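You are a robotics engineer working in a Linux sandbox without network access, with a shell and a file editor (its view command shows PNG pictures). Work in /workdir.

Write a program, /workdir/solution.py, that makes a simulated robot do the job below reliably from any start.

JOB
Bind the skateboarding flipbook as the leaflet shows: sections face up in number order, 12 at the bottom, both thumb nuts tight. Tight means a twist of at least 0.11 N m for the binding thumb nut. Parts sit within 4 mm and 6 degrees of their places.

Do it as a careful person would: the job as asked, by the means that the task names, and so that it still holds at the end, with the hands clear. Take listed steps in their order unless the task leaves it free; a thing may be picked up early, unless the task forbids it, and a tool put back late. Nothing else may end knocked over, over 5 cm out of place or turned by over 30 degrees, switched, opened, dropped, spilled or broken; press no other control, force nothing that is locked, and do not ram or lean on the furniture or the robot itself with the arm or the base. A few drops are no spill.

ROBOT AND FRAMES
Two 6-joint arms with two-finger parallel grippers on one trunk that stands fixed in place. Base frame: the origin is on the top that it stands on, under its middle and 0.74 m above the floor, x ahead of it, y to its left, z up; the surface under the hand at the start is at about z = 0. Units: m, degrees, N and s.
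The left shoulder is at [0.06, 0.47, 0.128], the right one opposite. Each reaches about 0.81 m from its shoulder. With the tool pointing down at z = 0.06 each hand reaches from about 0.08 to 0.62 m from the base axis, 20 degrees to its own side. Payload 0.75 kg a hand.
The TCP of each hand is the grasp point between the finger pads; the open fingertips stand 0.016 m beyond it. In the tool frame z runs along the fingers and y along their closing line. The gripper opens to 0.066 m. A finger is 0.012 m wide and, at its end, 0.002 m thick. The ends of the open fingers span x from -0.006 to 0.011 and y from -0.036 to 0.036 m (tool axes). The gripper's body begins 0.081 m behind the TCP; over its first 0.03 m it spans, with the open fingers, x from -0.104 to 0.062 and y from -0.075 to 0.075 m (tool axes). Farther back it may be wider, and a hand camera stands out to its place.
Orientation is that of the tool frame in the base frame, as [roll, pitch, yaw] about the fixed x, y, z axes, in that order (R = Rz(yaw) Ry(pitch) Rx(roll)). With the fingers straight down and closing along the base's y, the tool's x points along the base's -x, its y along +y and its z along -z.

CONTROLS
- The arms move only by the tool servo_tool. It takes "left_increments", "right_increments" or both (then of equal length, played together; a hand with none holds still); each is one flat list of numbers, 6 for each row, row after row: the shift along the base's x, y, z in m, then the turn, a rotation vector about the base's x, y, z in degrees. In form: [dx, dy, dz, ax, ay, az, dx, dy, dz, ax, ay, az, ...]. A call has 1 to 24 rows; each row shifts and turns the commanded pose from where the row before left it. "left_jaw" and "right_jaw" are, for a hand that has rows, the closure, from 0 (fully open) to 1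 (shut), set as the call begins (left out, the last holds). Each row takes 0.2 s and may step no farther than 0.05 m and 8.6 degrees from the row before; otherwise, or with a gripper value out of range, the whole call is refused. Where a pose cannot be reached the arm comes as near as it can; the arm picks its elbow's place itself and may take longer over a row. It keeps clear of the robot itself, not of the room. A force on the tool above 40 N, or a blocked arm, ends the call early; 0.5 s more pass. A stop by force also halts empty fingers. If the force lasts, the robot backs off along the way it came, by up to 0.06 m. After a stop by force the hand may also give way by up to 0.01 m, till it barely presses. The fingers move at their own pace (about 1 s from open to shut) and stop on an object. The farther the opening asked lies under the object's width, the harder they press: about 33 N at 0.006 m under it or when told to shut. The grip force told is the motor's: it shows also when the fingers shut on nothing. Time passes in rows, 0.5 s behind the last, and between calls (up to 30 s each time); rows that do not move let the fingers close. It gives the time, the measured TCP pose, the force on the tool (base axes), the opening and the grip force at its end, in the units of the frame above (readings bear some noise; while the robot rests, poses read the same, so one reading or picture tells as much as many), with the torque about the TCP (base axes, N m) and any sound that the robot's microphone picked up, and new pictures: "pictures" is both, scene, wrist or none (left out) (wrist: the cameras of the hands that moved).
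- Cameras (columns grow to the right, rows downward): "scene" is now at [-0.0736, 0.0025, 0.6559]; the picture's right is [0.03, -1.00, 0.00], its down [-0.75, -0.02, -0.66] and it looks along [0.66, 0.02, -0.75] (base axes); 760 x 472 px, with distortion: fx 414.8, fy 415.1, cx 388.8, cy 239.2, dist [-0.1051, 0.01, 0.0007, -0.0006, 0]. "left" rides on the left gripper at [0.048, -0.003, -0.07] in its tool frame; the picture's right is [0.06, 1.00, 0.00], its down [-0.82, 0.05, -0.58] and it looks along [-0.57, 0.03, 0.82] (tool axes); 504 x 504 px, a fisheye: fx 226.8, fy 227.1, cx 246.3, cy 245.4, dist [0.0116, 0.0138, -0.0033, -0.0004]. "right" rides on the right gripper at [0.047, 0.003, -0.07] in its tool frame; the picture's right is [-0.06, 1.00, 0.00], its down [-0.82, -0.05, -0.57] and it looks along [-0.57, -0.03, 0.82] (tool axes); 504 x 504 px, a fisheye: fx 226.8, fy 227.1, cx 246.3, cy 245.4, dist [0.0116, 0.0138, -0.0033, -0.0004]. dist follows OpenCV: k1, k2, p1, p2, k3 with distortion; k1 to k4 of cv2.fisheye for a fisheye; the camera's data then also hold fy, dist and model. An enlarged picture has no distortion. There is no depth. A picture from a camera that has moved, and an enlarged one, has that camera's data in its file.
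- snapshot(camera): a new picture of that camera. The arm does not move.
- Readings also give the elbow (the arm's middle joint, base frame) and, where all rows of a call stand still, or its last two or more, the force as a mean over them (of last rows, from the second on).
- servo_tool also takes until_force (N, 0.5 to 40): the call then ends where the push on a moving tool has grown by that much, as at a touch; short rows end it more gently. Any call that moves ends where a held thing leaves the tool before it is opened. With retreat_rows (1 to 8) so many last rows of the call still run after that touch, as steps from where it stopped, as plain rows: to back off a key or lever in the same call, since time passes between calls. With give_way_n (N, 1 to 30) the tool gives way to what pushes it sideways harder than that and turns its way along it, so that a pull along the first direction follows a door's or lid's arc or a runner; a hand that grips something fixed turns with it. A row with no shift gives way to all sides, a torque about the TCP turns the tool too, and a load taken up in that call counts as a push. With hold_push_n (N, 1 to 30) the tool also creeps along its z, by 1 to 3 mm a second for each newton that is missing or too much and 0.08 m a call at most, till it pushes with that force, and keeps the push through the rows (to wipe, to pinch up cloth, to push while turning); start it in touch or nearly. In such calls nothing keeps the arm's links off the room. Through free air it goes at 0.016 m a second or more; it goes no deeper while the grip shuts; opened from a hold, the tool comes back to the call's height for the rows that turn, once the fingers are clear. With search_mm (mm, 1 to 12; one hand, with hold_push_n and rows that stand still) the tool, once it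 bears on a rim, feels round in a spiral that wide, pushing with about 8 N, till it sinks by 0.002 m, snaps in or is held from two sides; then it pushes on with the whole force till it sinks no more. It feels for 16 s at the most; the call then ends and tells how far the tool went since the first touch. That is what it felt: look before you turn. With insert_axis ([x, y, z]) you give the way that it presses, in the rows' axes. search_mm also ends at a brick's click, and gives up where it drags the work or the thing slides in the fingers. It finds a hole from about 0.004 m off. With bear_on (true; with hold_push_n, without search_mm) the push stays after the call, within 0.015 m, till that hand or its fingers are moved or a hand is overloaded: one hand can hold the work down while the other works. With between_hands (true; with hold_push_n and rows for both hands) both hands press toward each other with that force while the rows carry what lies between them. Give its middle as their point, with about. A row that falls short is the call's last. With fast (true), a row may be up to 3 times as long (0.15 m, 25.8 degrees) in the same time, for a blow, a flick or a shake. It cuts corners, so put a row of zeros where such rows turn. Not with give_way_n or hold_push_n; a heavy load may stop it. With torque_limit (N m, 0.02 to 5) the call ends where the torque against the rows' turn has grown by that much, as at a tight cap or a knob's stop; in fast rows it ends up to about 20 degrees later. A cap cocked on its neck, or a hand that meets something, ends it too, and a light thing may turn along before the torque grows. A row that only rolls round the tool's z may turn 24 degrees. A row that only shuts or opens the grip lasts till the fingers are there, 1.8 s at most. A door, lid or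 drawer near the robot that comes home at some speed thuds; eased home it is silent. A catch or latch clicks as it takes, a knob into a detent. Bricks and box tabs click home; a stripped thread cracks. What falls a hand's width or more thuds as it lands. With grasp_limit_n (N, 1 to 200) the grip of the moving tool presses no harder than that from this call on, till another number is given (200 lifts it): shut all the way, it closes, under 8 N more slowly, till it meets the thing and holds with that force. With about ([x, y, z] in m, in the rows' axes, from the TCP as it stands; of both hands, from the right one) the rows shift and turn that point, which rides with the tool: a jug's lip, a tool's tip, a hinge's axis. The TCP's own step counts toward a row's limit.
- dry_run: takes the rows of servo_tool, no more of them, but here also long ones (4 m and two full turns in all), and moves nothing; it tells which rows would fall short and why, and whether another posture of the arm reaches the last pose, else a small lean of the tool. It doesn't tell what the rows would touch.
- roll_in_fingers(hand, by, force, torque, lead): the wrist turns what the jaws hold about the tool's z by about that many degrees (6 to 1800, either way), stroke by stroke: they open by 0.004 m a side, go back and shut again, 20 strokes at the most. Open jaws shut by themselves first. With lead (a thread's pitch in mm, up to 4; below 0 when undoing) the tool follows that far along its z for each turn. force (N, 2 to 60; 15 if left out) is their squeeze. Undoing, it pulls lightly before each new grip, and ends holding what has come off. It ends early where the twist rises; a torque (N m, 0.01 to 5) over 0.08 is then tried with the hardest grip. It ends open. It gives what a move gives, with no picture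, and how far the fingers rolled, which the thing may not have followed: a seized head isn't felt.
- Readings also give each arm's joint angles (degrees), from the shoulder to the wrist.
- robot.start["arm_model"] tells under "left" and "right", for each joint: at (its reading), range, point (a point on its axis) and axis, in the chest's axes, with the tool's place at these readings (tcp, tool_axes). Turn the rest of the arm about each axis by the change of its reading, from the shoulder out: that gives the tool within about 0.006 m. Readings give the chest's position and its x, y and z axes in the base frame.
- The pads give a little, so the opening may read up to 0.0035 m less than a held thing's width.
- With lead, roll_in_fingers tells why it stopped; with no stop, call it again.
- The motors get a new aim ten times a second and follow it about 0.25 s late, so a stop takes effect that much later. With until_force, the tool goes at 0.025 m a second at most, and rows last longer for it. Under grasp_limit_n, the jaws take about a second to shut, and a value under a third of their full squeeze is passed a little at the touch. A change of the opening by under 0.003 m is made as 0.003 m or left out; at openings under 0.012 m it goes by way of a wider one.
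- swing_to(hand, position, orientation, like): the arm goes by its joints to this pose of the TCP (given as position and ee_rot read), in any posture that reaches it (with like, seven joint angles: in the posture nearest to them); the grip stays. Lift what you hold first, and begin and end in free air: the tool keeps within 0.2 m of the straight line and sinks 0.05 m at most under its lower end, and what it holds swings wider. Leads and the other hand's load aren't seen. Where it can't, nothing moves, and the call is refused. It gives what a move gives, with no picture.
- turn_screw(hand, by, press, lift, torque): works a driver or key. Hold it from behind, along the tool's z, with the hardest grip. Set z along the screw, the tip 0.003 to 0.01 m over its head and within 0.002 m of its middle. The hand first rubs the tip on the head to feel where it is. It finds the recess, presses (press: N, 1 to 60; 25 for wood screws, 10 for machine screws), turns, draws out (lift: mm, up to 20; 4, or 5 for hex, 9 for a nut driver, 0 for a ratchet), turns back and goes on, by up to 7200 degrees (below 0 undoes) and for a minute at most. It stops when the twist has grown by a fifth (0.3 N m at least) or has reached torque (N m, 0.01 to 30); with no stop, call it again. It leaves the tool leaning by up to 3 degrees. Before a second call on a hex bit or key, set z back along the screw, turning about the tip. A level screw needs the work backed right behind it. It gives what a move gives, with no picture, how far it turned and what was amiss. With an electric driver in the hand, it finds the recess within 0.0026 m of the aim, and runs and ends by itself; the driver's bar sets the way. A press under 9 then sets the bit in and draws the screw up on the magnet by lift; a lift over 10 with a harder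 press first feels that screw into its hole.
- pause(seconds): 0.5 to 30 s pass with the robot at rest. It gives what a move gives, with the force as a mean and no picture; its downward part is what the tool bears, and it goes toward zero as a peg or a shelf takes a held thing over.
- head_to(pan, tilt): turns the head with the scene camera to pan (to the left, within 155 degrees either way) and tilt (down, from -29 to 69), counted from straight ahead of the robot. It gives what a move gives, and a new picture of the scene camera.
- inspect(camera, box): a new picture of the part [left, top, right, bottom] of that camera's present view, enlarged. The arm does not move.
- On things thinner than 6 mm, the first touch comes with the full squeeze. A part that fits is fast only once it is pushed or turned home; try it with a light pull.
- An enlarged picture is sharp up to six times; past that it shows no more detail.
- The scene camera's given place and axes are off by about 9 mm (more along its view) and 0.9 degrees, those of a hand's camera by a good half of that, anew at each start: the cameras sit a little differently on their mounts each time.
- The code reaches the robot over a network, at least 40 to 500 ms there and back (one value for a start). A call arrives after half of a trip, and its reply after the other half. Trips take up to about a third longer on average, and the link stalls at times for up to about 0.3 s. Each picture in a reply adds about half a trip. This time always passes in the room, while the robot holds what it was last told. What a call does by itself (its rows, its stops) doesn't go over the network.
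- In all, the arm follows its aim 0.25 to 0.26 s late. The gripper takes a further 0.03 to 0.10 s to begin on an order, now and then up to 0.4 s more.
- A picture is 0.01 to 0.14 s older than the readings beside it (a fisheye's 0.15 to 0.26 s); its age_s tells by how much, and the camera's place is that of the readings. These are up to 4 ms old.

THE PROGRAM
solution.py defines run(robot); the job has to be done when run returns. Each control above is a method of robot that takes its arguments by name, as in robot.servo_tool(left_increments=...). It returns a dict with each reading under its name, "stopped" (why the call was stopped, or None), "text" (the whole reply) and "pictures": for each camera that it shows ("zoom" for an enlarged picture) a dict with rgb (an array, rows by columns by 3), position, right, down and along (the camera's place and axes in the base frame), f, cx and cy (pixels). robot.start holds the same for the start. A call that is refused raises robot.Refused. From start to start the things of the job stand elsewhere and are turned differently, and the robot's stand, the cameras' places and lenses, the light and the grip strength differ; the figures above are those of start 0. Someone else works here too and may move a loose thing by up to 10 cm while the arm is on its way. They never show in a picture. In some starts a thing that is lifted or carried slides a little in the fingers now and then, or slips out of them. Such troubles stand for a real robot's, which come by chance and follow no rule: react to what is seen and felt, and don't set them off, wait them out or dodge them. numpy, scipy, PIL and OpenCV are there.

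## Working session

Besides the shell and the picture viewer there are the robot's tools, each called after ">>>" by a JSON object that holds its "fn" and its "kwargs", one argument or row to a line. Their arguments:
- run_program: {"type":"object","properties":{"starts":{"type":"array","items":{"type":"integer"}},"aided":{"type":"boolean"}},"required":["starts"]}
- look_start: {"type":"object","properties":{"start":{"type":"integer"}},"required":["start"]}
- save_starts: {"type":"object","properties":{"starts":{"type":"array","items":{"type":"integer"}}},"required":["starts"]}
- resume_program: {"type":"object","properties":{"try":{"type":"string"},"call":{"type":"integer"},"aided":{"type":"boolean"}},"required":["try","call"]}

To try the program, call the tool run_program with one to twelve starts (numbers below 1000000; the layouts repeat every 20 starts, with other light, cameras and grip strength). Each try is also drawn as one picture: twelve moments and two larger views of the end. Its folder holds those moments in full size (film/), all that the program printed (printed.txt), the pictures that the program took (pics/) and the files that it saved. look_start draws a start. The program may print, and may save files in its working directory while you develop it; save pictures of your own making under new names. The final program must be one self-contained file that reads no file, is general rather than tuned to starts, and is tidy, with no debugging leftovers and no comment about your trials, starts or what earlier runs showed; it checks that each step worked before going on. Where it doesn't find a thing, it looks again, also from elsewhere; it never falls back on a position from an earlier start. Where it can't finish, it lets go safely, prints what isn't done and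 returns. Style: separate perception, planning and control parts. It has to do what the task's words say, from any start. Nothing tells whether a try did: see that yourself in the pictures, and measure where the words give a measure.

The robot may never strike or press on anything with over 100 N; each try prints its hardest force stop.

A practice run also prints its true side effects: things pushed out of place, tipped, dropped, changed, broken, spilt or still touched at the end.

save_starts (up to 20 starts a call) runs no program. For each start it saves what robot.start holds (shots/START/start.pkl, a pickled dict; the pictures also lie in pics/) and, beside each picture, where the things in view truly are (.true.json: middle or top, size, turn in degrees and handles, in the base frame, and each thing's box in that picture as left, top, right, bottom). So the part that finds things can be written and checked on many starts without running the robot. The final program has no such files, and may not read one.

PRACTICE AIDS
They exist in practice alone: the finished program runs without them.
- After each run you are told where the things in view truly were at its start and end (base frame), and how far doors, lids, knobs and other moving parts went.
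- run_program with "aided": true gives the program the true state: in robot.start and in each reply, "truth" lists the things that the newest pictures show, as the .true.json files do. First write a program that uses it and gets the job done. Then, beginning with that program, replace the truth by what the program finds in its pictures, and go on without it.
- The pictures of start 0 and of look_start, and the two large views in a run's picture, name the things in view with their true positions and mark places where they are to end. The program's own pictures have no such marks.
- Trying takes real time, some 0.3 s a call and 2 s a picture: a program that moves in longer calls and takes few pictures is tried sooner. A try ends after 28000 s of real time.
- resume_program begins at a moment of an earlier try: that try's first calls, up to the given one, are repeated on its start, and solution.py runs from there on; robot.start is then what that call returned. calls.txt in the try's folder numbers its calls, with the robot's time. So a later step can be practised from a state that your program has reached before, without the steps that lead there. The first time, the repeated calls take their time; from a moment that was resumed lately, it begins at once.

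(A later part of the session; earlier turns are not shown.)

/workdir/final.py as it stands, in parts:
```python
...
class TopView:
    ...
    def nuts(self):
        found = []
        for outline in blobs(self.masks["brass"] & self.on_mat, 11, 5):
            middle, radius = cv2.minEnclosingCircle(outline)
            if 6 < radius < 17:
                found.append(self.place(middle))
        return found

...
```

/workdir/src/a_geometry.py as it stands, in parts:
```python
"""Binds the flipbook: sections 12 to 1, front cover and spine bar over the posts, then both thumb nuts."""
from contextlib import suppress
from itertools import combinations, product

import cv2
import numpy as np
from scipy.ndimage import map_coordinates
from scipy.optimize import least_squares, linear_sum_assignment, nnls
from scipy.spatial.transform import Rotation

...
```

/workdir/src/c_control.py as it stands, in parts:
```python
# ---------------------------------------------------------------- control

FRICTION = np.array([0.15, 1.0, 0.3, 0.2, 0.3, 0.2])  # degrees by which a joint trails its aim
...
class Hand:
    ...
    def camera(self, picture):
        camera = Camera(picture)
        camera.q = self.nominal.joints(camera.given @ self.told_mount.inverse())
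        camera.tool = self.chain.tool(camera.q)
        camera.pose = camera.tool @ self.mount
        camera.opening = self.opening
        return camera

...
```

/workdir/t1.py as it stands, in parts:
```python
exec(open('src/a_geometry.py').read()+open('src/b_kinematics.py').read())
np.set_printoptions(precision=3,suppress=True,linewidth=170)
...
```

>>> {"fn": "run_program", "kwargs": {
  "starts": [212,213,214,215,216,217,218,219,332,335,337,339],
  "aided": false
}}

```text
start 212: the program ran to its end; ended at 1787 s after 1406 calls; force stops 0; side effects: none; picture: runs/044_start212/film.png
truly, at the start (base frame, m): card section one middle [0.335, -0.22, 0.018], turned -90.0 degrees; card section two middle [0.225, 0.12, 0.018], turned -90.0 degrees; card section three middle [0.445, -0.355, 0.018], turned -90.0 degrees; card section four middle [0.335, 0.255, 0.018], turned -90.0 degrees; card section five middle [0.445, 0.255, 0.018], turned -90.0 degrees; card section six middle [0.225, -0.355, 0.018], turned -90.0 degrees; card section seven middle [0.225, 0.255, 0.018], turned -90.0 degrees; card section eight middle [0.445, -0.22, 0.018], turned -90.0 degrees; card section nine middle [0.335, 0.12, 0.018], turned -90.0 degrees; card section ten middle [0.445, 0.12, 0.018], turned -90.0 degrees; card section eleven middle [0.225, -0.22, 0.018], turned -90.0 degrees; card section twelve middle [0.335, -0.355, 0.018], turned -90.0 degrees; front cover middle [0.445, -0.05, 0.018], turned -90.0 degrees; spine bar middle [0.36, 0.005, 0.019], turned -90.0 degrees; binding thumb nut middle [0.317, -0.079, 0.016], turned 170.0 degrees; binding thumb nut middle [0.287, -0.13, 0.016], turned 113.0 degrees
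truly, at the end (base frame, m): card section one middle [0.26, -0.051, 0.054], turned -88.0 degrees; card section two middle [0.26, -0.051, 0.052], turned -89.0 degrees; card section three middle [0.26, -0.051, 0.049], turned -89.0 degrees; card section four middle [0.26, -0.051, 0.047], turned -89.0 degrees; card section five middle [0.26, -0.051, 0.044], turned -89.0 degrees; card section six middle [0.259, -0.051, 0.042], turned -90.0 degrees; card section eight middle [0.259, -0.051, 0.036], turned -90.0 degrees; card section nine middle [0.259, -0.051, 0.034], turned -90.0 degrees; card section eleven middle [0.26, -0.051, 0.029], turned -90.0 degrees; card section twelve middle [0.259, -0.051, 0.026], turned -91.0 degrees; front cover middle [0.259, -0.051, 0.057], turned -89.0 degrees; spine bar middle [0.259, -0.01, 0.06], turned -90.0 degrees; binding thumb nut middle [0.241, -0.009, 0.068], turned -174.0 degrees; binding thumb nut middle [0.278, -0.009, 0.068], turned 129.0 degrees; yellow t-shirt middle [0.369, -0.583, 0.034], its own corners (two of the hem, then the upper outer ends) [[0.438, -0.583, 0.002], [0.381, -0.583, 0.001], [0.34, -0.489, 0.001], [0.428, -0.665, 0.005]], the middle of its top edge [0.278, -0.578, 0.002], 21% lying open; back cover middle [0.259, -0.051, 0.044], turned -90.0 degrees
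{'RETRY': 3, 'TWIST': 3, 'REGAIN': 4}

start 213: the program ran to its end; ended at 2108 s after 1564 calls; force stops 0; side effects: none; picture: runs/044_start213/film.png
truly, at the start (base frame, m): card section one middle [0.385, -0.22, 0.018], turned -90.0 degrees; card section two middle [0.275, 0.12, 0.018], turned -90.0 degrees; card section three middle [0.495, -0.355, 0.018], turned -90.0 degrees; card section four middle [0.385, 0.255, 0.018], turned -90.0 degrees; card section five middle [0.495, 0.255, 0.018], turned -90.0 degrees; card section six middle [0.275, -0.355, 0.018], turned -90.0 degrees; card section seven middle [0.275, 0.255, 0.018], turned -90.0 degrees; card section eight middle [0.495, -0.22, 0.018], turned -90.0 degrees; card section nine middle [0.385, 0.12, 0.018], turned -90.0 degrees; card section ten middle [0.495, 0.12, 0.018], turned -90.0 degrees; card section eleven middle [0.275, -0.22, 0.018], turned -90.0 degrees; card section twelve middle [0.385, -0.355, 0.018], turned -90.0 degrees; front cover middle [0.495, -0.05, 0.018], turned -90.0 degrees; spine bar middle [0.41, 0.005, 0.019], turned -90.0 degrees; binding thumb nut middle [0.395, -0.053, 0.016], turned -66.0 degrees; binding thumb nut middle [0.355, -0.143, 0.016], turned -13.0 degrees
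truly, at the end (base frame, m): card section two middle [0.31, -0.049, 0.052], turned -91.0 degrees; card section three middle [0.31, -0.049, 0.049], turned -91.0 degrees; card section four middle [0.31, -0.049, 0.047], turned -91.0 degrees; card section six middle [0.31, -0.049, 0.042], turned -91.0 degrees; card section seven middle [0.311, -0.049, 0.039], turned -90.0 degrees; card section eight middle [0.309, -0.049, 0.036], turned -92.0 degrees; card section nine middle [0.309, -0.049, 0.034], turned -91.0 degrees; card section ten middle [0.31, -0.049, 0.031], turned -91.0 degrees; card section eleven middle [0.31, -0.049, 0.029], turned -91.0 degrees; card section twelve middle [0.31, -0.049, 0.026], turned -91.0 degrees; front cover middle [0.31, -0.049, 0.057], turned -90.0 degrees; spine bar middle [0.31, -0.007, 0.06], turned -91.0 degrees; binding thumb nut middle [0.292, -0.007, 0.068], turned -28.0 degrees; binding thumb nut middle [0.329, -0.007, 0.068], turned -4.0 degrees; yellow t-shirt middle [0.419, -0.583, 0.034], its own corners (two of the hem, then the upper outer ends) [[0.488, -0.583, 0.002], [0.431, -0.583, 0.001], [0.39, -0.489, 0.001], [0.478, -0.665, 0.005]], the middle of its top edge [0.328, -0.578, 0.002], 21% lying open; back cover middle [0.31, -0.049, 0.044], turned -91.0 degrees
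{'RETRY': 2, 'TWIST': 3, 'REGAIN': 3}

start 214: the program ran to its end; ended at 1556 s after 1257 calls; force stops 0; side effects: none; picture: runs/044_start214/film.png
truly, at the start (base frame, m): card section one middle [0.285, -0.17, 0.018], turned -90.0 degrees; card section two middle [0.175, 0.17, 0.018], turned -90.0 degrees; card section three middle [0.395, -0.305, 0.018], turned -90.0 degrees; card section four middle [0.285, 0.305, 0.018], turned -90.0 degrees; card section five middle [0.395, 0.305, 0.018], turned -90.0 degrees; card section six middle [0.175, -0.305, 0.018], turned -90.0 degrees; card section seven middle [0.175, 0.305, 0.018], turned -90.0 degrees; card section eight middle [0.395, -0.17, 0.018], turned -90.0 degrees; card section nine middle [0.285, 0.17, 0.018], turned -90.0 degrees; card section ten middle [0.395, 0.17, 0.018], turned -90.0 degrees; card section eleven middle [0.175, -0.17, 0.018], turned -90.0 degrees; card section twelve middle [0.285, -0.305, 0.018], turned -90.0 degrees; front cover middle [0.395, 0.0, 0.018], turned -90.0 degrees; spine bar middle [0.31, 0.055, 0.019], turned -90.0 degrees; binding thumb nut middle [0.294, 0.011, 0.016], turned 142.0 degrees; binding thumb nut middle [0.286, -0.037, 0.016], turned 50.0 degrees
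truly, at the end (base frame, m): card section one middle [0.21, 0.0, 0.054], turned -91.0 degrees; card section three middle [0.21, 0.0, 0.049], turned -90.0 degrees; card section four middle [0.209, 0.0, 0.047], turned -91.0 degrees; card section six middle [0.21, 0.0, 0.042], turned -91.0 degrees; card section seven middle [0.209, 0.0, 0.039], turned -91.0 degrees; card section nine middle [0.21, 0.0, 0.034], turned -90.0 degrees; card section eleven middle [0.21, 0.0, 0.029], turned -90.0 degrees; card section twelve middle [0.21, 0.0, 0.026], turned -91.0 degrees; front cover middle [0.21, 0.0, 0.057], turned -90.0 degrees; spine bar middle [0.21, 0.042, 0.06], turned -90.0 degrees; binding thumb nut middle [0.192, 0.042, 0.068], turned 171.0 degrees; binding thumb nut middle [0.229, 0.042, 0.068], turned 63.0 degrees; yellow t-shirt middle [0.319, -0.533, 0.034], its own corners (two of the hem, then the upper outer ends) [[0.388, -0.533, 0.002], [0.331, -0.533, 0.001], [0.29, -0.439, 0.001], [0.378, -0.615, 0.005]], the middle of its top edge [0.228, -0.528, 0.002], 21% lying open; flipbook project board middle [0.285, 0.0, 0.015], turned -90.0 degrees; back cover middle [0.21, 0.0, 0.044], turned -91.0 degrees
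{'FAILED': 1, 'SEEK': 1, 'TWIST': 3, 'REGAIN': 4}

start 215: the program ran to its end; ended at 2169 s after 1491 calls; force stops 0; side effects: none; picture: runs/044_start215/film.png
truly, at the start (base frame, m): card section one middle [0.335, -0.27, 0.018], turned -90.0 degrees; card section two middle [0.225, 0.07, 0.018], turned -90.0 degrees; card section three middle [0.445, -0.405, 0.018], turned -90.0 degrees; card section four middle [0.335, 0.205, 0.018], turned -90.0 degrees; card section five middle [0.445, 0.205, 0.018], turned -90.0 degrees; card section six middle [0.225, -0.405, 0.018], turned -90.0 degrees; card section seven middle [0.225, 0.205, 0.018], turned -90.0 degrees; card section eight middle [0.445, -0.27, 0.018], turned -90.0 degrees; card section nine middle [0.335, 0.07, 0.018], turned -90.0 degrees; card section ten middle [0.445, 0.07, 0.018], turned -90.0 degrees; card section eleven middle [0.225, -0.27, 0.018], turned -90.0 degrees; card section twelve middle [0.335, -0.405, 0.018], turned -90.0 degrees; front cover middle [0.445, -0.1, 0.018], turned -90.0 degrees; spine bar middle [0.36, -0.045, 0.019], turned -90.0 degrees; binding thumb nut middle [0.36, -0.105, 0.016], turned -90.0 degrees; binding thumb nut middle [0.348, -0.142, 0.016], turned 47.0 degrees
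truly, at the end (base frame, m): card section one middle [0.259, -0.099, 0.054], turned -90.0 degrees; card section two middle [0.26, -0.099, 0.052], turned -90.0 degrees; card section three middle [0.259, -0.099, 0.049], turned -91.0 degrees; card section four middle [0.26, -0.099, 0.047], turned -90.0 degrees; card section five middle [0.259, -0.099, 0.044], turned -90.0 degrees; card section six middle [0.259, -0.099, 0.042], turned -90.0 degrees; card section seven middle [0.26, -0.099, 0.039], turned -90.0 degrees; card section eight middle [0.259, -0.099, 0.036], turned -90.0 degrees; card section nine middle [0.259, -0.099, 0.034], turned -90.0 degrees; card section ten middle [0.26, -0.099, 0.031], turned -90.0 degrees; card section eleven middle [0.26, -0.099, 0.029], turned -90.0 degrees; card section twelve middle [0.259, -0.099, 0.026], turned -90.0 degrees; front cover middle [0.26, -0.099, 0.057], turned -90.0 degrees; spine bar middle [0.259, -0.057, 0.06], turned -90.0 degrees; binding thumb nut middle [0.241, -0.057, 0.068], turned -80.0 degrees; binding thumb nut middle [0.278, -0.057, 0.068], turned 60.0 degrees
{'SLIPPED': 2, 'RETRY': 4, 'FAILED': 2, 'SEEK': 2, 'HALT': 2, 'STOPPED': 2, 'TWIST': 3, 'REGAIN': 5}

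start 216: the program ran to its end; ended at 2109 s after 1337 calls; force stops 0; side effects: none; picture: runs/044_start216/film.png
truly, at the start (base frame, m): card section one middle [0.335, -0.12, 0.018], turned -90.0 degrees; card section two middle [0.225, 0.22, 0.018], turned -90.0 degrees; card section three middle [0.445, -0.255, 0.018], turned -90.0 degrees; card section four middle [0.335, 0.355, 0.018], turned -90.0 degrees; card section five middle [0.445, 0.355, 0.018], turned -90.0 degrees; card section six middle [0.225, -0.255, 0.018], turned -90.0 degrees; card section seven middle [0.225, 0.355, 0.018], turned -90.0 degrees; card section eight middle [0.445, -0.12, 0.018], turned -90.0 degrees; card section nine middle [0.335, 0.22, 0.018], turned -90.0 degrees; card section ten middle [0.445, 0.22, 0.018], turned -90.0 degrees; card section eleven middle [0.225, -0.12, 0.018], turned -90.0 degrees; card section twelve middle [0.335, -0.255, 0.018], turned -90.0 degrees; front cover middle [0.445, 0.05, 0.018], turned -90.0 degrees; spine bar middle [0.36, 0.105, 0.019], turned -90.0 degrees; binding thumb nut middle [0.3, 0.128, 0.016], turned -118.0 degrees; binding thumb nut middle [0.394, 0.003, 0.016], turned -77.0 degrees
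truly, at the end (base frame, m): card section one middle [0.258, 0.051, 0.054], turned -91.0 degrees; card section two middle [0.259, 0.051, 0.052], turned -90.0 degrees; card section three middle [0.258, 0.051, 0.049], turned -91.0 degrees; card section four middle [0.26, 0.051, 0.047], turned -90.0 degrees; card section five middle [0.259, 0.051, 0.044], turned -90.0 degrees; card section six middle [0.258, 0.051, 0.042], turned -91.0 degrees; card section seven middle [0.259, 0.05, 0.039], turned -90.0 degrees; card section eight middle [0.259, 0.051, 0.036], turned -91.0 degrees; card section nine middle [0.259, 0.051, 0.034], turned -91.0 degrees; card section ten middle [0.259, 0.051, 0.031], turned -90.0 degrees; card section twelve middle [0.259, 0.051, 0.026], turned -90.0 degrees; front cover middle [0.259, 0.05, 0.057], turned -90.0 degrees; spine bar middle [0.26, 0.093, 0.06], turned -90.0 degrees; binding thumb nut middle [0.278, 0.093, 0.068], turned -108.0 degrees; binding thumb nut middle [0.241, 0.093, 0.068], turned -65.0 degrees; yellow t-shirt middle [0.369, -0.483, 0.034], its own corners (two of the hem, then the upper outer ends) [[0.438, -0.483, 0.002], [0.381, -0.483, 0.001], [0.341, -0.389, 0.001], [0.428, -0.565, 0.005]], the middle of its top edge [0.278, -0.478, 0.002], 21% lying open
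{'RETRY': 1, 'FAILED': 1, 'SEEK': 1, 'TWIST': 3, 'REGAIN': 4}

start 217: the program ran to its end; ended at 1872 s after 1355 calls; force stops 0; side effects: none; picture: runs/044_start217/film.png
truly, at the start (base frame, m): card section one middle [0.385, -0.12, 0.018], turned -90.0 degrees; card section two middle [0.275, 0.22, 0.018], turned -90.0 degrees; card section three middle [0.495, -0.255, 0.018], turned -90.0 degrees; card section four middle [0.385, 0.355, 0.018], turned -90.0 degrees; card section five middle [0.495, 0.355, 0.018], turned -90.0 degrees; card section six middle [0.275, -0.255, 0.018], turned -90.0 degrees; card section seven middle [0.275, 0.355, 0.018], turned -90.0 degrees; card section eight middle [0.495, -0.12, 0.018], turned -90.0 degrees; card section nine middle [0.385, 0.22, 0.018], turned -90.0 degrees; card section ten middle [0.495, 0.22, 0.018], turned -90.0 degrees; card section eleven middle [0.275, -0.12, 0.018], turned -90.0 degrees; card section twelve middle [0.385, -0.255, 0.018], turned -90.0 degrees; front cover middle [0.495, 0.05, 0.018], turned -90.0 degrees; spine bar middle [0.41, 0.105, 0.019], turned -90.0 degrees; binding thumb nut middle [0.431, 0.064, 0.016], turned 132.0 degrees; binding thumb nut middle [0.43, 0.006, 0.016], turned 16.0 degrees
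truly, at the end (base frame, m): card section one middle [0.309, 0.051, 0.054], turned -91.0 degrees; card section two middle [0.309, 0.05, 0.052], turned -90.0 degrees; card section three middle [0.309, 0.051, 0.049], turned -91.0 degrees; card section four middle [0.31, 0.051, 0.047], turned -90.0 degrees; card section five middle [0.309, 0.051, 0.044], turned -90.0 degrees; card section six middle [0.308, 0.051, 0.042], turned -91.0 degrees; card section seven middle [0.309, 0.051, 0.039], turned -91.0 degrees; card section eight middle [0.308, 0.051, 0.036], turned -91.0 degrees; card section ten middle [0.309, 0.051, 0.031], turned -90.0 degrees; card section eleven middle [0.309, 0.051, 0.029], turned -91.0 degrees; card section twelve middle [0.309, 0.051, 0.026], turned -91.0 degrees; front cover middle [0.309, 0.05, 0.057], turned -90.0 degrees; spine bar middle [0.309, 0.092, 0.06], turned -90.0 degrees; binding thumb nut middle [0.291, 0.093, 0.068], turned 149.0 degrees; binding thumb nut middle [0.328, 0.093, 0.068], turned 35.0 degrees; yellow t-shirt middle [0.419, -0.483, 0.034], its own corners (two of the hem, then the upper outer ends) [[0.488, -0.483, 0.002], [0.431, -0.483, 0.001], [0.39, -0.389, 0.001], [0.478, -0.565, 0.005]], the middle of its top edge [0.328, -0.478, 0.002], 21% lying open
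{'SLIPPED': 2, 'RETRY': 1, 'FAILED': 2, 'SEEK': 2, 'HALT': 2, 'STOPPED': 2, 'TWIST': 3, 'REGAIN': 7}

start 218: the program ran to its end; ended at 1939 s after 1410 calls; force stops 0; side effects: none; picture: runs/044_start218/film.png
truly, at the start (base frame, m): card section one middle [0.385, -0.27, 0.018], turned -90.0 degrees; card section two middle [0.275, 0.07, 0.018], turned -90.0 degrees; card section three middle [0.495, -0.405, 0.018], turned -90.0 degrees; card section four middle [0.385, 0.205, 0.018], turned -90.0 degrees; card section five middle [0.495, 0.205, 0.018], turned -90.0 degrees; card section six middle [0.275, -0.405, 0.018], turned -90.0 degrees; card section seven middle [0.275, 0.205, 0.018], turned -90.0 degrees; card section eight middle [0.495, -0.27, 0.018], turned -90.0 degrees; card section nine middle [0.385, 0.07, 0.018], turned -90.0 degrees; card section ten middle [0.495, 0.07, 0.018], turned -90.0 degrees; card section eleven middle [0.275, -0.27, 0.018], turned -90.0 degrees; card section twelve middle [0.385, -0.405, 0.018], turned -90.0 degrees; front cover middle [0.495, -0.1, 0.018], turned -90.0 degrees; spine bar middle [0.41, -0.045, 0.019], turned -90.0 degrees; binding thumb nut middle [0.415, -0.129, 0.016], turned -134.0 degrees; binding thumb nut middle [0.365, -0.18, 0.016], turned -34.0 degrees
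truly, at the end (base frame, m): card section one middle [0.308, -0.101, 0.054], turned -90.0 degrees; card section two middle [0.309, -0.101, 0.052], turned -90.0 degrees; card section three middle [0.308, -0.101, 0.049], turned -90.0 degrees; card section four middle [0.309, -0.101, 0.047], turned -90.0 degrees; card section five middle [0.31, -0.101, 0.044], turned -89.0 degrees; card section six middle [0.309, -0.101, 0.042], turned -89.0 degrees; card section seven middle [0.31, -0.101, 0.039], turned -89.0 degrees; card section eight middle [0.309, -0.101, 0.036], turned -91.0 degrees; card section nine middle [0.309, -0.101, 0.034], turned -90.0 degrees; card section ten middle [0.309, -0.101, 0.031], turned -90.0 degrees; card section eleven middle [0.309, -0.101, 0.029], turned -91.0 degrees; card section twelve middle [0.309, -0.101, 0.026], turned -91.0 degrees; front cover middle [0.308, -0.101, 0.057], turned -90.0 degrees; spine bar middle [0.308, -0.059, 0.06], turned -90.0 degrees; binding thumb nut middle [0.29, -0.059, 0.068], turned -112.0 degrees; binding thumb nut middle [0.327, -0.059, 0.068], turned 4.0 degrees
{'SLIPPED': 2, 'RETRY': 2, 'FAILED': 2, 'SEEK': 2, 'HALT': 2, 'STOPPED': 2, 'TWIST': 3, 'REGAIN': 5}

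start 219: the program ran to its end; ended at 1788 s after 1382 calls; force stops 0; side effects: none; picture: runs/044_start219/film.png
truly, at the start (base frame, m): card section one middle [0.335, -0.17, 0.018], turned -90.0 degrees; card section two middle [0.225, 0.17, 0.018], turned -90.0 degrees; card section three middle [0.445, -0.305, 0.018], turned -90.0 degrees; card section four middle [0.335, 0.305, 0.018], turned -90.0 degrees; card section five middle [0.445, 0.305, 0.018], turned -90.0 degrees; card section six middle [0.225, -0.305, 0.018], turned -90.0 degrees; card section seven middle [0.225, 0.305, 0.018], turned -90.0 degrees; card section eight middle [0.445, -0.17, 0.018], turned -90.0 degrees; card section nine middle [0.335, 0.17, 0.018], turned -90.0 degrees; card section ten middle [0.445, 0.17, 0.018], turned -90.0 degrees; card section eleven middle [0.225, -0.17, 0.018], turned -90.0 degrees; card section twelve middle [0.335, -0.305, 0.018], turned -90.0 degrees; front cover middle [0.445, 0.0, 0.018], turned -90.0 degrees; spine bar middle [0.36, 0.055, 0.019], turned -90.0 degrees; binding thumb nut middle [0.384, -0.01, 0.016], turned 104.0 degrees; binding thumb nut middle [0.344, -0.056, 0.016], turned -109.0 degrees
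truly, at the end (base frame, m): card section one middle [0.259, 0.0, 0.054], turned -91.0 degrees; card section two middle [0.259, 0.0, 0.052], turned -91.0 degrees; card section three middle [0.259, 0.0, 0.049], turned -92.0 degrees; card section four middle [0.26, 0.001, 0.047], turned -90.0 degrees; card section five middle [0.26, 0.001, 0.044], turned -90.0 degrees; card section six middle [0.259, 0.0, 0.042], turned -91.0 degrees; card section seven middle [0.26, 0.0, 0.039], turned -91.0 degrees; card section eight middle [0.259, 0.0, 0.036], turned -91.0 degrees; card section nine middle [0.26, 0.001, 0.034], turned -90.0 degrees; card section ten middle [0.26, 0.001, 0.031], turned -90.0 degrees; card section eleven middle [0.26, 0.001, 0.029], turned -90.0 degrees; card section twelve middle [0.26, 0.001, 0.026], turned -90.0 degrees; front cover middle [0.259, 0.0, 0.057], turned -91.0 degrees; spine bar middle [0.26, 0.042, 0.059], turned -90.0 degrees; binding thumb nut middle [0.242, 0.043, 0.068], turned 121.0 degrees; binding thumb nut middle [0.279, 0.042, 0.068], turned -111.0 degrees
{'RETRY': 4, 'TWIST': 3, 'REGAIN': 2}

start 332: the program ran to its end; ended at 2081 s after 1475 calls; force stops 0; side effects: none; picture: runs/044_start332/film.png
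truly, at the start (base frame, m): card section one middle [0.335, -0.22, 0.018], turned -90.0 degrees; card section two middle [0.225, 0.12, 0.018], turned -90.0 degrees; card section three middle [0.445, -0.355, 0.018], turned -90.0 degrees; card section four middle [0.335, 0.255, 0.018], turned -90.0 degrees; card section five middle [0.445, 0.255, 0.018], turned -90.0 degrees; card section six middle [0.225, -0.355, 0.018], turned -90.0 degrees; card section seven middle [0.225, 0.255, 0.018], turned -90.0 degrees; card section eight middle [0.445, -0.22, 0.018], turned -90.0 degrees; card section nine middle [0.335, 0.12, 0.018], turned -90.0 degrees; card section ten middle [0.445, 0.12, 0.018], turned -90.0 degrees; card section eleven middle [0.225, -0.22, 0.018], turned -90.0 degrees; card section twelve middle [0.335, -0.355, 0.018], turned -90.0 degrees; front cover middle [0.445, -0.05, 0.018], turned -90.0 degrees; spine bar middle [0.36, 0.005, 0.019], turned -90.0 degrees; binding thumb nut middle [0.317, -0.079, 0.016], turned 170.0 degrees; binding thumb nut middle [0.287, -0.13, 0.016], turned 113.0 degrees
truly, at the end (base frame, m): card section one middle [0.259, -0.049, 0.054], turned -91.0 degrees; card section two middle [0.26, -0.049, 0.052], turned -90.0 degrees; card section three middle [0.259, -0.049, 0.049], turned -90.0 degrees; card section five middle [0.261, -0.049, 0.044], turned -89.0 degrees; card section six middle [0.26, -0.049, 0.042], turned -90.0 degrees; card section eight middle [0.26, -0.049, 0.036], turned -90.0 degrees; card section nine middle [0.26, -0.048, 0.034], turned -90.0 degrees; card section ten middle [0.26, -0.049, 0.031], turned -91.0 degrees; card section eleven middle [0.26, -0.049, 0.029], turned -91.0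 degrees; card section twelve middle [0.26, -0.049, 0.026], turned -91.0 degrees; front cover middle [0.259, -0.049, 0.057], turned -91.0 degrees; spine bar middle [0.26, -0.007, 0.06], turned -90.0 degrees; binding thumb nut middle [0.242, -0.007, 0.068], turned -168.0 degrees; binding thumb nut middle [0.279, -0.007, 0.068], turned 135.0 degrees; yellow t-shirt middle [0.369, -0.583, 0.034], its own corners (two of the hem, then the upper outer ends) [[0.438, -0.583, 0.002], [0.381, -0.583, 0.001], [0.341, -0.489, 0.001], [0.428, -0.665, 0.005]], the middle of its top edge [0.278, -0.578, 0.002], 21% lying open; back cover middle [0.26, -0.049, 0.044], turned -90.0 degrees
{'SLIPPED': 1, 'RETRY': 2, 'FAILED': 1, 'SEEK': 1, 'HALT': 1, 'STOPPED': 1, 'TWIST': 3, 'REGAIN': 6}

start 335: the program ran to its end; ended at 2006 s after 1455 calls; force stops 0; side effects: none; picture: runs/044_start335/film.png
truly, at the start (base frame, m): card section one middle [0.335, -0.27, 0.018], turned -90.0 degrees; card section two middle [0.225, 0.07, 0.018], turned -90.0 degrees; card section three middle [0.445, -0.405, 0.018], turned -90.0 degrees; card section four middle [0.335, 0.205, 0.018], turned -90.0 degrees; card section five middle [0.445, 0.205, 0.018], turned -90.0 degrees; card section six middle [0.225, -0.405, 0.018], turned -90.0 degrees; card section seven middle [0.225, 0.205, 0.018], turned -90.0 degrees; card section eight middle [0.445, -0.27, 0.018], turned -90.0 degrees; card section nine middle [0.335, 0.07, 0.018], turned -90.0 degrees; card section ten middle [0.445, 0.07, 0.018], turned -90.0 degrees; card section eleven middle [0.225, -0.27, 0.018], turned -90.0 degrees; card section twelve middle [0.335, -0.405, 0.018], turned -90.0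 degrees; front cover middle [0.445, -0.1, 0.018], turned -90.0 degrees; spine bar middle [0.36, -0.045, 0.019], turned -90.0 degrees; binding thumb nut middle [0.36, -0.105, 0.016], turned -90.0 degrees; binding thumb nut middle [0.348, -0.142, 0.016], turned 47.0 degrees
truly, at the end (base frame, m): card section one middle [0.259, -0.101, 0.054], turned -89.0 degrees; card section two middle [0.259, -0.101, 0.052], turned -90.0 degrees; card section three middle [0.258, -0.101, 0.049], turned -91.0 degrees; card section four middle [0.259, -0.101, 0.047], turned -90.0 degrees; card section five middle [0.259, -0.101, 0.044], turned -90.0 degrees; card section six middle [0.258, -0.101, 0.042], turned -90.0 degrees; card section seven middle [0.259, -0.101, 0.039], turned -90.0 degrees; card section eight middle [0.259, -0.101, 0.036], turned -90.0 degrees; card section nine middle [0.26, -0.101, 0.034], turned -89.0 degrees; card section ten middle [0.259, -0.101, 0.031], turned -91.0 degrees; card section eleven middle [0.259, -0.101, 0.029], turned -91.0 degrees; card section twelve middle [0.259, -0.101, 0.026], turned -91.0 degrees; front cover middle [0.258, -0.102, 0.057], turned -90.0 degrees; spine bar middle [0.258, -0.06, 0.06], turned -89.0 degrees; binding thumb nut middle [0.24, -0.059, 0.068], turned -76.0 degrees; binding thumb nut middle [0.277, -0.059, 0.068], turned 96.0 degrees
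{'SLIPPED': 1, 'RETRY': 1, 'FAILED': 1, 'SEEK': 1, 'HALT': 1, 'STOPPED': 1, 'TWIST': 3, 'REGAIN': 5}

start 337: the program ran to its end; ended at 2067 s after 1435 calls; force stops 0; side effects: none; picture: runs/044_start337/film.png
truly, at the start (base frame, m): card section one middle [0.385, -0.12, 0.018], turned -90.0 degrees; card section two middle [0.275, 0.22, 0.018], turned -90.0 degrees; card section three middle [0.495, -0.255, 0.018], turned -90.0 degrees; card section four middle [0.385, 0.355, 0.018], turned -90.0 degrees; card section five middle [0.495, 0.355, 0.018], turned -90.0 degrees; card section six middle [0.275, -0.255, 0.018], turned -90.0 degrees; card section seven middle [0.275, 0.355, 0.018], turned -90.0 degrees; card section eight middle [0.495, -0.12, 0.018], turned -90.0 degrees; card section nine middle [0.385, 0.22, 0.018], turned -90.0 degrees; card section ten middle [0.495, 0.22, 0.018], turned -90.0 degrees; card section eleven middle [0.275, -0.12, 0.018], turned -90.0 degrees; card section twelve middle [0.385, -0.255, 0.018], turned -90.0 degrees; front cover middle [0.495, 0.05, 0.018], turned -90.0 degrees; spine bar middle [0.41, 0.105, 0.019], turned -90.0 degrees; binding thumb nut middle [0.431, 0.064, 0.016], turned 132.0 degrees; binding thumb nut middle [0.43, 0.006, 0.016], turned 16.0 degrees
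truly, at the end (base frame, m): card section one middle [0.309, 0.051, 0.054], turned -90.0 degrees; card section two middle [0.31, 0.051, 0.052], turned -89.0 degrees; card section three middle [0.31, 0.051, 0.049], turned -90.0 degrees; card section four middle [0.31, 0.051, 0.047], turned -89.0 degrees; card section five middle [0.31, 0.051, 0.044], turned -89.0 degrees; card section seven middle [0.311, 0.051, 0.039], turned -89.0 degrees; card section eight middle [0.311, 0.051, 0.036], turned -89.0 degrees; card section nine middle [0.31, 0.051, 0.034], turned -89.0 degrees; card section eleven middle [0.31, 0.051, 0.029], turned -90.0 degrees; card section twelve middle [0.311, 0.05, 0.026], turned -90.0 degrees; front cover middle [0.31, 0.051, 0.057], turned -90.0 degrees; spine bar middle [0.31, 0.093, 0.06], turned -89.0 degrees; binding thumb nut middle [0.292, 0.093, 0.068], turned 133.0 degrees; binding thumb nut middle [0.329, 0.093, 0.068], turned 36.0 degrees; yellow t-shirt middle [0.419, -0.483, 0.034], its own corners (two of the hem, then the upper outer ends) [[0.488, -0.483, 0.002], [0.431, -0.483, 0.001], [0.391, -0.389, 0.001], [0.478, -0.565, 0.005]], the middle of its top edge [0.328, -0.478, 0.002], 21% lying open; back cover middle [0.31, 0.051, 0.044], turned -90.0 degrees
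{'SLIPPED': 1, 'RETRY': 4, 'FAILED': 1, 'SEEK': 1, 'HALT': 1, 'STOPPED': 1, 'TWIST': 3, 'REGAIN': 5}

start 339: the program ran to its end; ended at 1924 s after 1345 calls; force stops 0; side effects: none; picture: runs/044_start339/film.png
truly, at the start (base frame, m): card section one middle [0.335, -0.17, 0.018], turned -90.0 degrees; card section two middle [0.225, 0.17, 0.018], turned -90.0 degrees; card section three middle [0.445, -0.305, 0.018], turned -90.0 degrees; card section four middle [0.335, 0.305, 0.018], turned -90.0 degrees; card section five middle [0.445, 0.305, 0.018], turned -90.0 degrees; card section six middle [0.225, -0.305, 0.018], turned -90.0 degrees; card section seven middle [0.225, 0.305, 0.018], turned -90.0 degrees; card section eight middle [0.445, -0.17, 0.018], turned -90.0 degrees; card section nine middle [0.335, 0.17, 0.018], turned -90.0 degrees; card section ten middle [0.445, 0.17, 0.018], turned -90.0 degrees; card section eleven middle [0.225, -0.17, 0.018], turned -90.0 degrees; card section twelve middle [0.335, -0.305, 0.018], turned -90.0 degrees; front cover middle [0.445, 0.0, 0.018], turned -90.0 degrees; spine bar middle [0.36, 0.055, 0.019], turned -90.0 degrees; binding thumb nut middle [0.384, -0.01, 0.016], turned 104.0 degrees; binding thumb nut middle [0.344, -0.056, 0.016], turned -109.0 degrees
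truly, at the end (base frame, m): card section one middle [0.259, 0.0, 0.054], turned -91.0 degrees; card section two middle [0.259, 0.0, 0.052], turned -91.0 degrees; card section three middle [0.259, 0.0, 0.049], turned -92.0 degrees; card section four middle [0.259, 0.0, 0.047], turned -91.0 degrees; card section five middle [0.259, 0.0, 0.044], turned -91.0 degrees; card section six middle [0.26, 0.0, 0.042], turned -91.0 degrees; card section seven middle [0.26, 0.0, 0.039], turned -90.0 degrees; card section eight middle [0.259, 0.0, 0.036], turned -92.0 degrees; card section nine middle [0.26, 0.0, 0.034], turned -90.0 degrees; card section ten middle [0.261, 0.0, 0.031], turned -90.0 degrees; card section eleven middle [0.26, 0.0, 0.029], turned -90.0 degrees; card section twelve middle [0.26, 0.0, 0.026], turned -90.0 degrees; front cover middle [0.259, 0.0, 0.057], turned -91.0 degrees; spine bar middle [0.26, 0.042, 0.06], turned -90.0 degrees; binding thumb nut middle [0.242, 0.042, 0.068], turned 120.0 degrees; binding thumb nut middle [0.279, 0.042, 0.068], turned -97.0 degrees
{'RETRY': 1, 'TWIST': 3, 'REGAIN': 3}
```

```bash
cd /workdir; for r in runs/044_*; do echo ${r: -3} $(grep -A8 RETIGHTEN $r/log.txt | grep "turned" | sed 's/\] \[.*/]/' | tr -s ' '); done; grep -h "SOUND" runs/04[34]_*/log.txt | cut -c1-150 | sed 's/SOUND [0-9]*//' | sort | uniq -c | head; for s in 214 216; do grep -B7 -A10 "^FAILED" runs/044_start$s/log.txt | cut -c1-120; echo; done
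```

```text
212 turned 25 True [-0.06 0.05 0.14 0.17 0.16]
213 turned 15 True [0.02 0.15 0.22]
214 turned 15 True [0.2 0.14 0.08]
215 turned 25 True [-0.04 -0. 0.12 0.18 0.16]
216 turned 15 True [0.17 0.18 0.15]
217 turned 30 True [0. 0.08 0.06 0.13 0.13 0.17]
218 turned 15 True [0.19 0.18 0.16]
219 turned 15 True [0.11 0.16 0.23]
332 turned 20 True [0.03 0.15 0.17 0.19]
335 turned 20 True [-0.01 0.04 0.17 0.2 ]
337 turned 15 True [0.11 0.14 0.19]
339 turned 15 True [0.14 0.19 0.19]
  held 0.86 [ 0.12  0.09 -0.1   0.22 -0.   -0.08]
on [ 1.02  0.9  -0.01 -0.13 -0.08  0.09] [-0.2, -1.0, 3.6]
  held 0.86 [-0.03 -0.07  0.04 -0.1   0.14  0.03]
sunk [4.46 4.58] None
  in place 0.94 [1.07 2.07]
  warmth -0.04 266
  number 7 10 0.42 0.59
FAILED 0.0658 None
SEEK section 7 [190.84  -6.65  39.22] 0 None
  in place 0.99 [0.47 1.12]
  warmth -0.07 243
  number 7 7 0.93 0.93
done None
STATE 235
  dry right hand would fall short: row 4 (row 4: the arm would meet the robot's body; short by 0.006 m and 1.0 degrees; 
== section 6 right 10 238 295.4
  lying 1.0
card [-0.37 -1.02 -2.55  0.    0.    0.18]

  held 0.87 [-0.03 -0.04  0.03  0.04  0.02 -0.06]
on [ 0.1  -0.   -0.21 -0.11 -0.23  0.18] [1.1, -1.5, 2.9]
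  held 0.86 [-0.09 -0.01  0.16  0.02  0.17  0.04]
sunk [4.36 4.5 ] None
  in place 0.93 [0.87 1.39]
  warmth -0.02 220
  number 7 10 0.41 0.59
FAILED 0.0658 None
SEEK section 7 [250.44  54.61  39.37] 0 None
  in place 0.98 [0.08 0.29]
  warmth -0.01 206
  number 7 7 0.85 0.85
done None
STATE 283
== section 6 right 20 285 460.2
  lying 1.0
card [ 0.14 -1.55 -0.72  0.    0.   -0.01]
  lying 1.0
```

```bash
cd /workdir && python - <<'EOF'
s=open('src/a_geometry.py').read()
old='"""Binds the flipbook: sections 12 to 1, front cover and spine bar over the posts, then both thumb nuts."""\n'
new='''"""Binds the flipbook: sections 12 to 1, front cover and spine bar over the posts, then both thumb nuts.

The head finds the parts and reads their numbers, and each arm is calibrated on them through its own camera.
Each part is looked at before it is taken, in the fingers, and once it is in place; what has slipped or been
moved is sought anew. The nuts are turned down stroke by stroke, till the twist shows them tight.

Parts of this file: geometry, kinematics, control, perception, planning, and the job that joins them.
"""
'''
assert old in s; open('src/a_geometry.py','w').write(s.replace(old,new))
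s=open('src/c_control.py').read()
a='# ---------------------------------------------------------------- control\n'; assert a in s
open('src/c_control.py','w').write(s.replace(a,'# ---------------------------------------------------------------- control: one arm\n'))
EOF
python strip.py && cp final.py solution.py && python -c "import solution" && grep -nE "log\(|keep\(|watch|dev\b|open\(|pickle|truth|print\(" solution.py | cut -c1-140; tail -28 solution.py; cp -r src old/src_045; cp final.py old/final_045.py
```

```text
undefined []
unused ['run']
unused attrs set()
1986 lines; 0 over 120
539:    falls, logs = profiles[:, :-8] - profiles[:, 8:], np.log(profiles + 20)
594:    logs = np.log(cv2.GaussianBlur(camera.rgb, (0, 0), 1.0) + 20)
627:    shade = np.log(cv2.GaussianBlur(camera.rgb[..., 1], (0, 0), 1.5) + 10)
877:    logs = np.log(rgb + 10)
1214:def footprint(pose, shape, border, share=1.0):
1475:        return footprint(self.home.moved(-Z * self.shape.thickness), self.shape, 1.5 * MM, PAD_SHARE)
1575:        points += [footprint(part.pose, part.shape, 0) for part in self.loose if part is not but]
1576:        points += [footprint(self.jig.moved(Z * (z - POST_TOP)), SECTION, border)
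1982:        print(f"Stopped: {error}. Not done: {', '.join(undone) or 'the last check of the first nut'}.")
            if driver.stops > 1 and nut.tilt < 2.5:
                return True
            if nut.tilt < 2.5 or not tops:
                tops.append(nut.p)
            driver.top = np.r_[np.median(tops[-5:], 0)[:2], np.median(tops[-3:], 0)[2]]
            driver.stroke()
        raise Unfinished("a nut doesn't come tight")


def run(robot):
    arms = Arms(robot)
    scene = Scene(robot, arms)
    stacker, fastener = Stacker(arms, scene), Fastener(arms, scene)
    try:
        scene.survey()
        for hand in arms.hands:
            scene.calibrate(hand)
        while scene.loose:
            stacker.stack(scene.loose[0])
        while fastener.bare:
            fastener.fasten()
        fastener.retighten()
    except Exception as error:  # whatever it is, the hands still have to let go and get clear
        undone = [part.name for part in scene.loose] + ["thumb nut"] * len(fastener.bare)
        print(f"Stopped: {error}. Not done: {', '.join(undone) or 'the last check of the first nut'}.")
        for hand in arms.hands:
            arms.let_go(hand, min(hand.opening + 10 * MM, FULL_OPENING))
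    arms.park()
```

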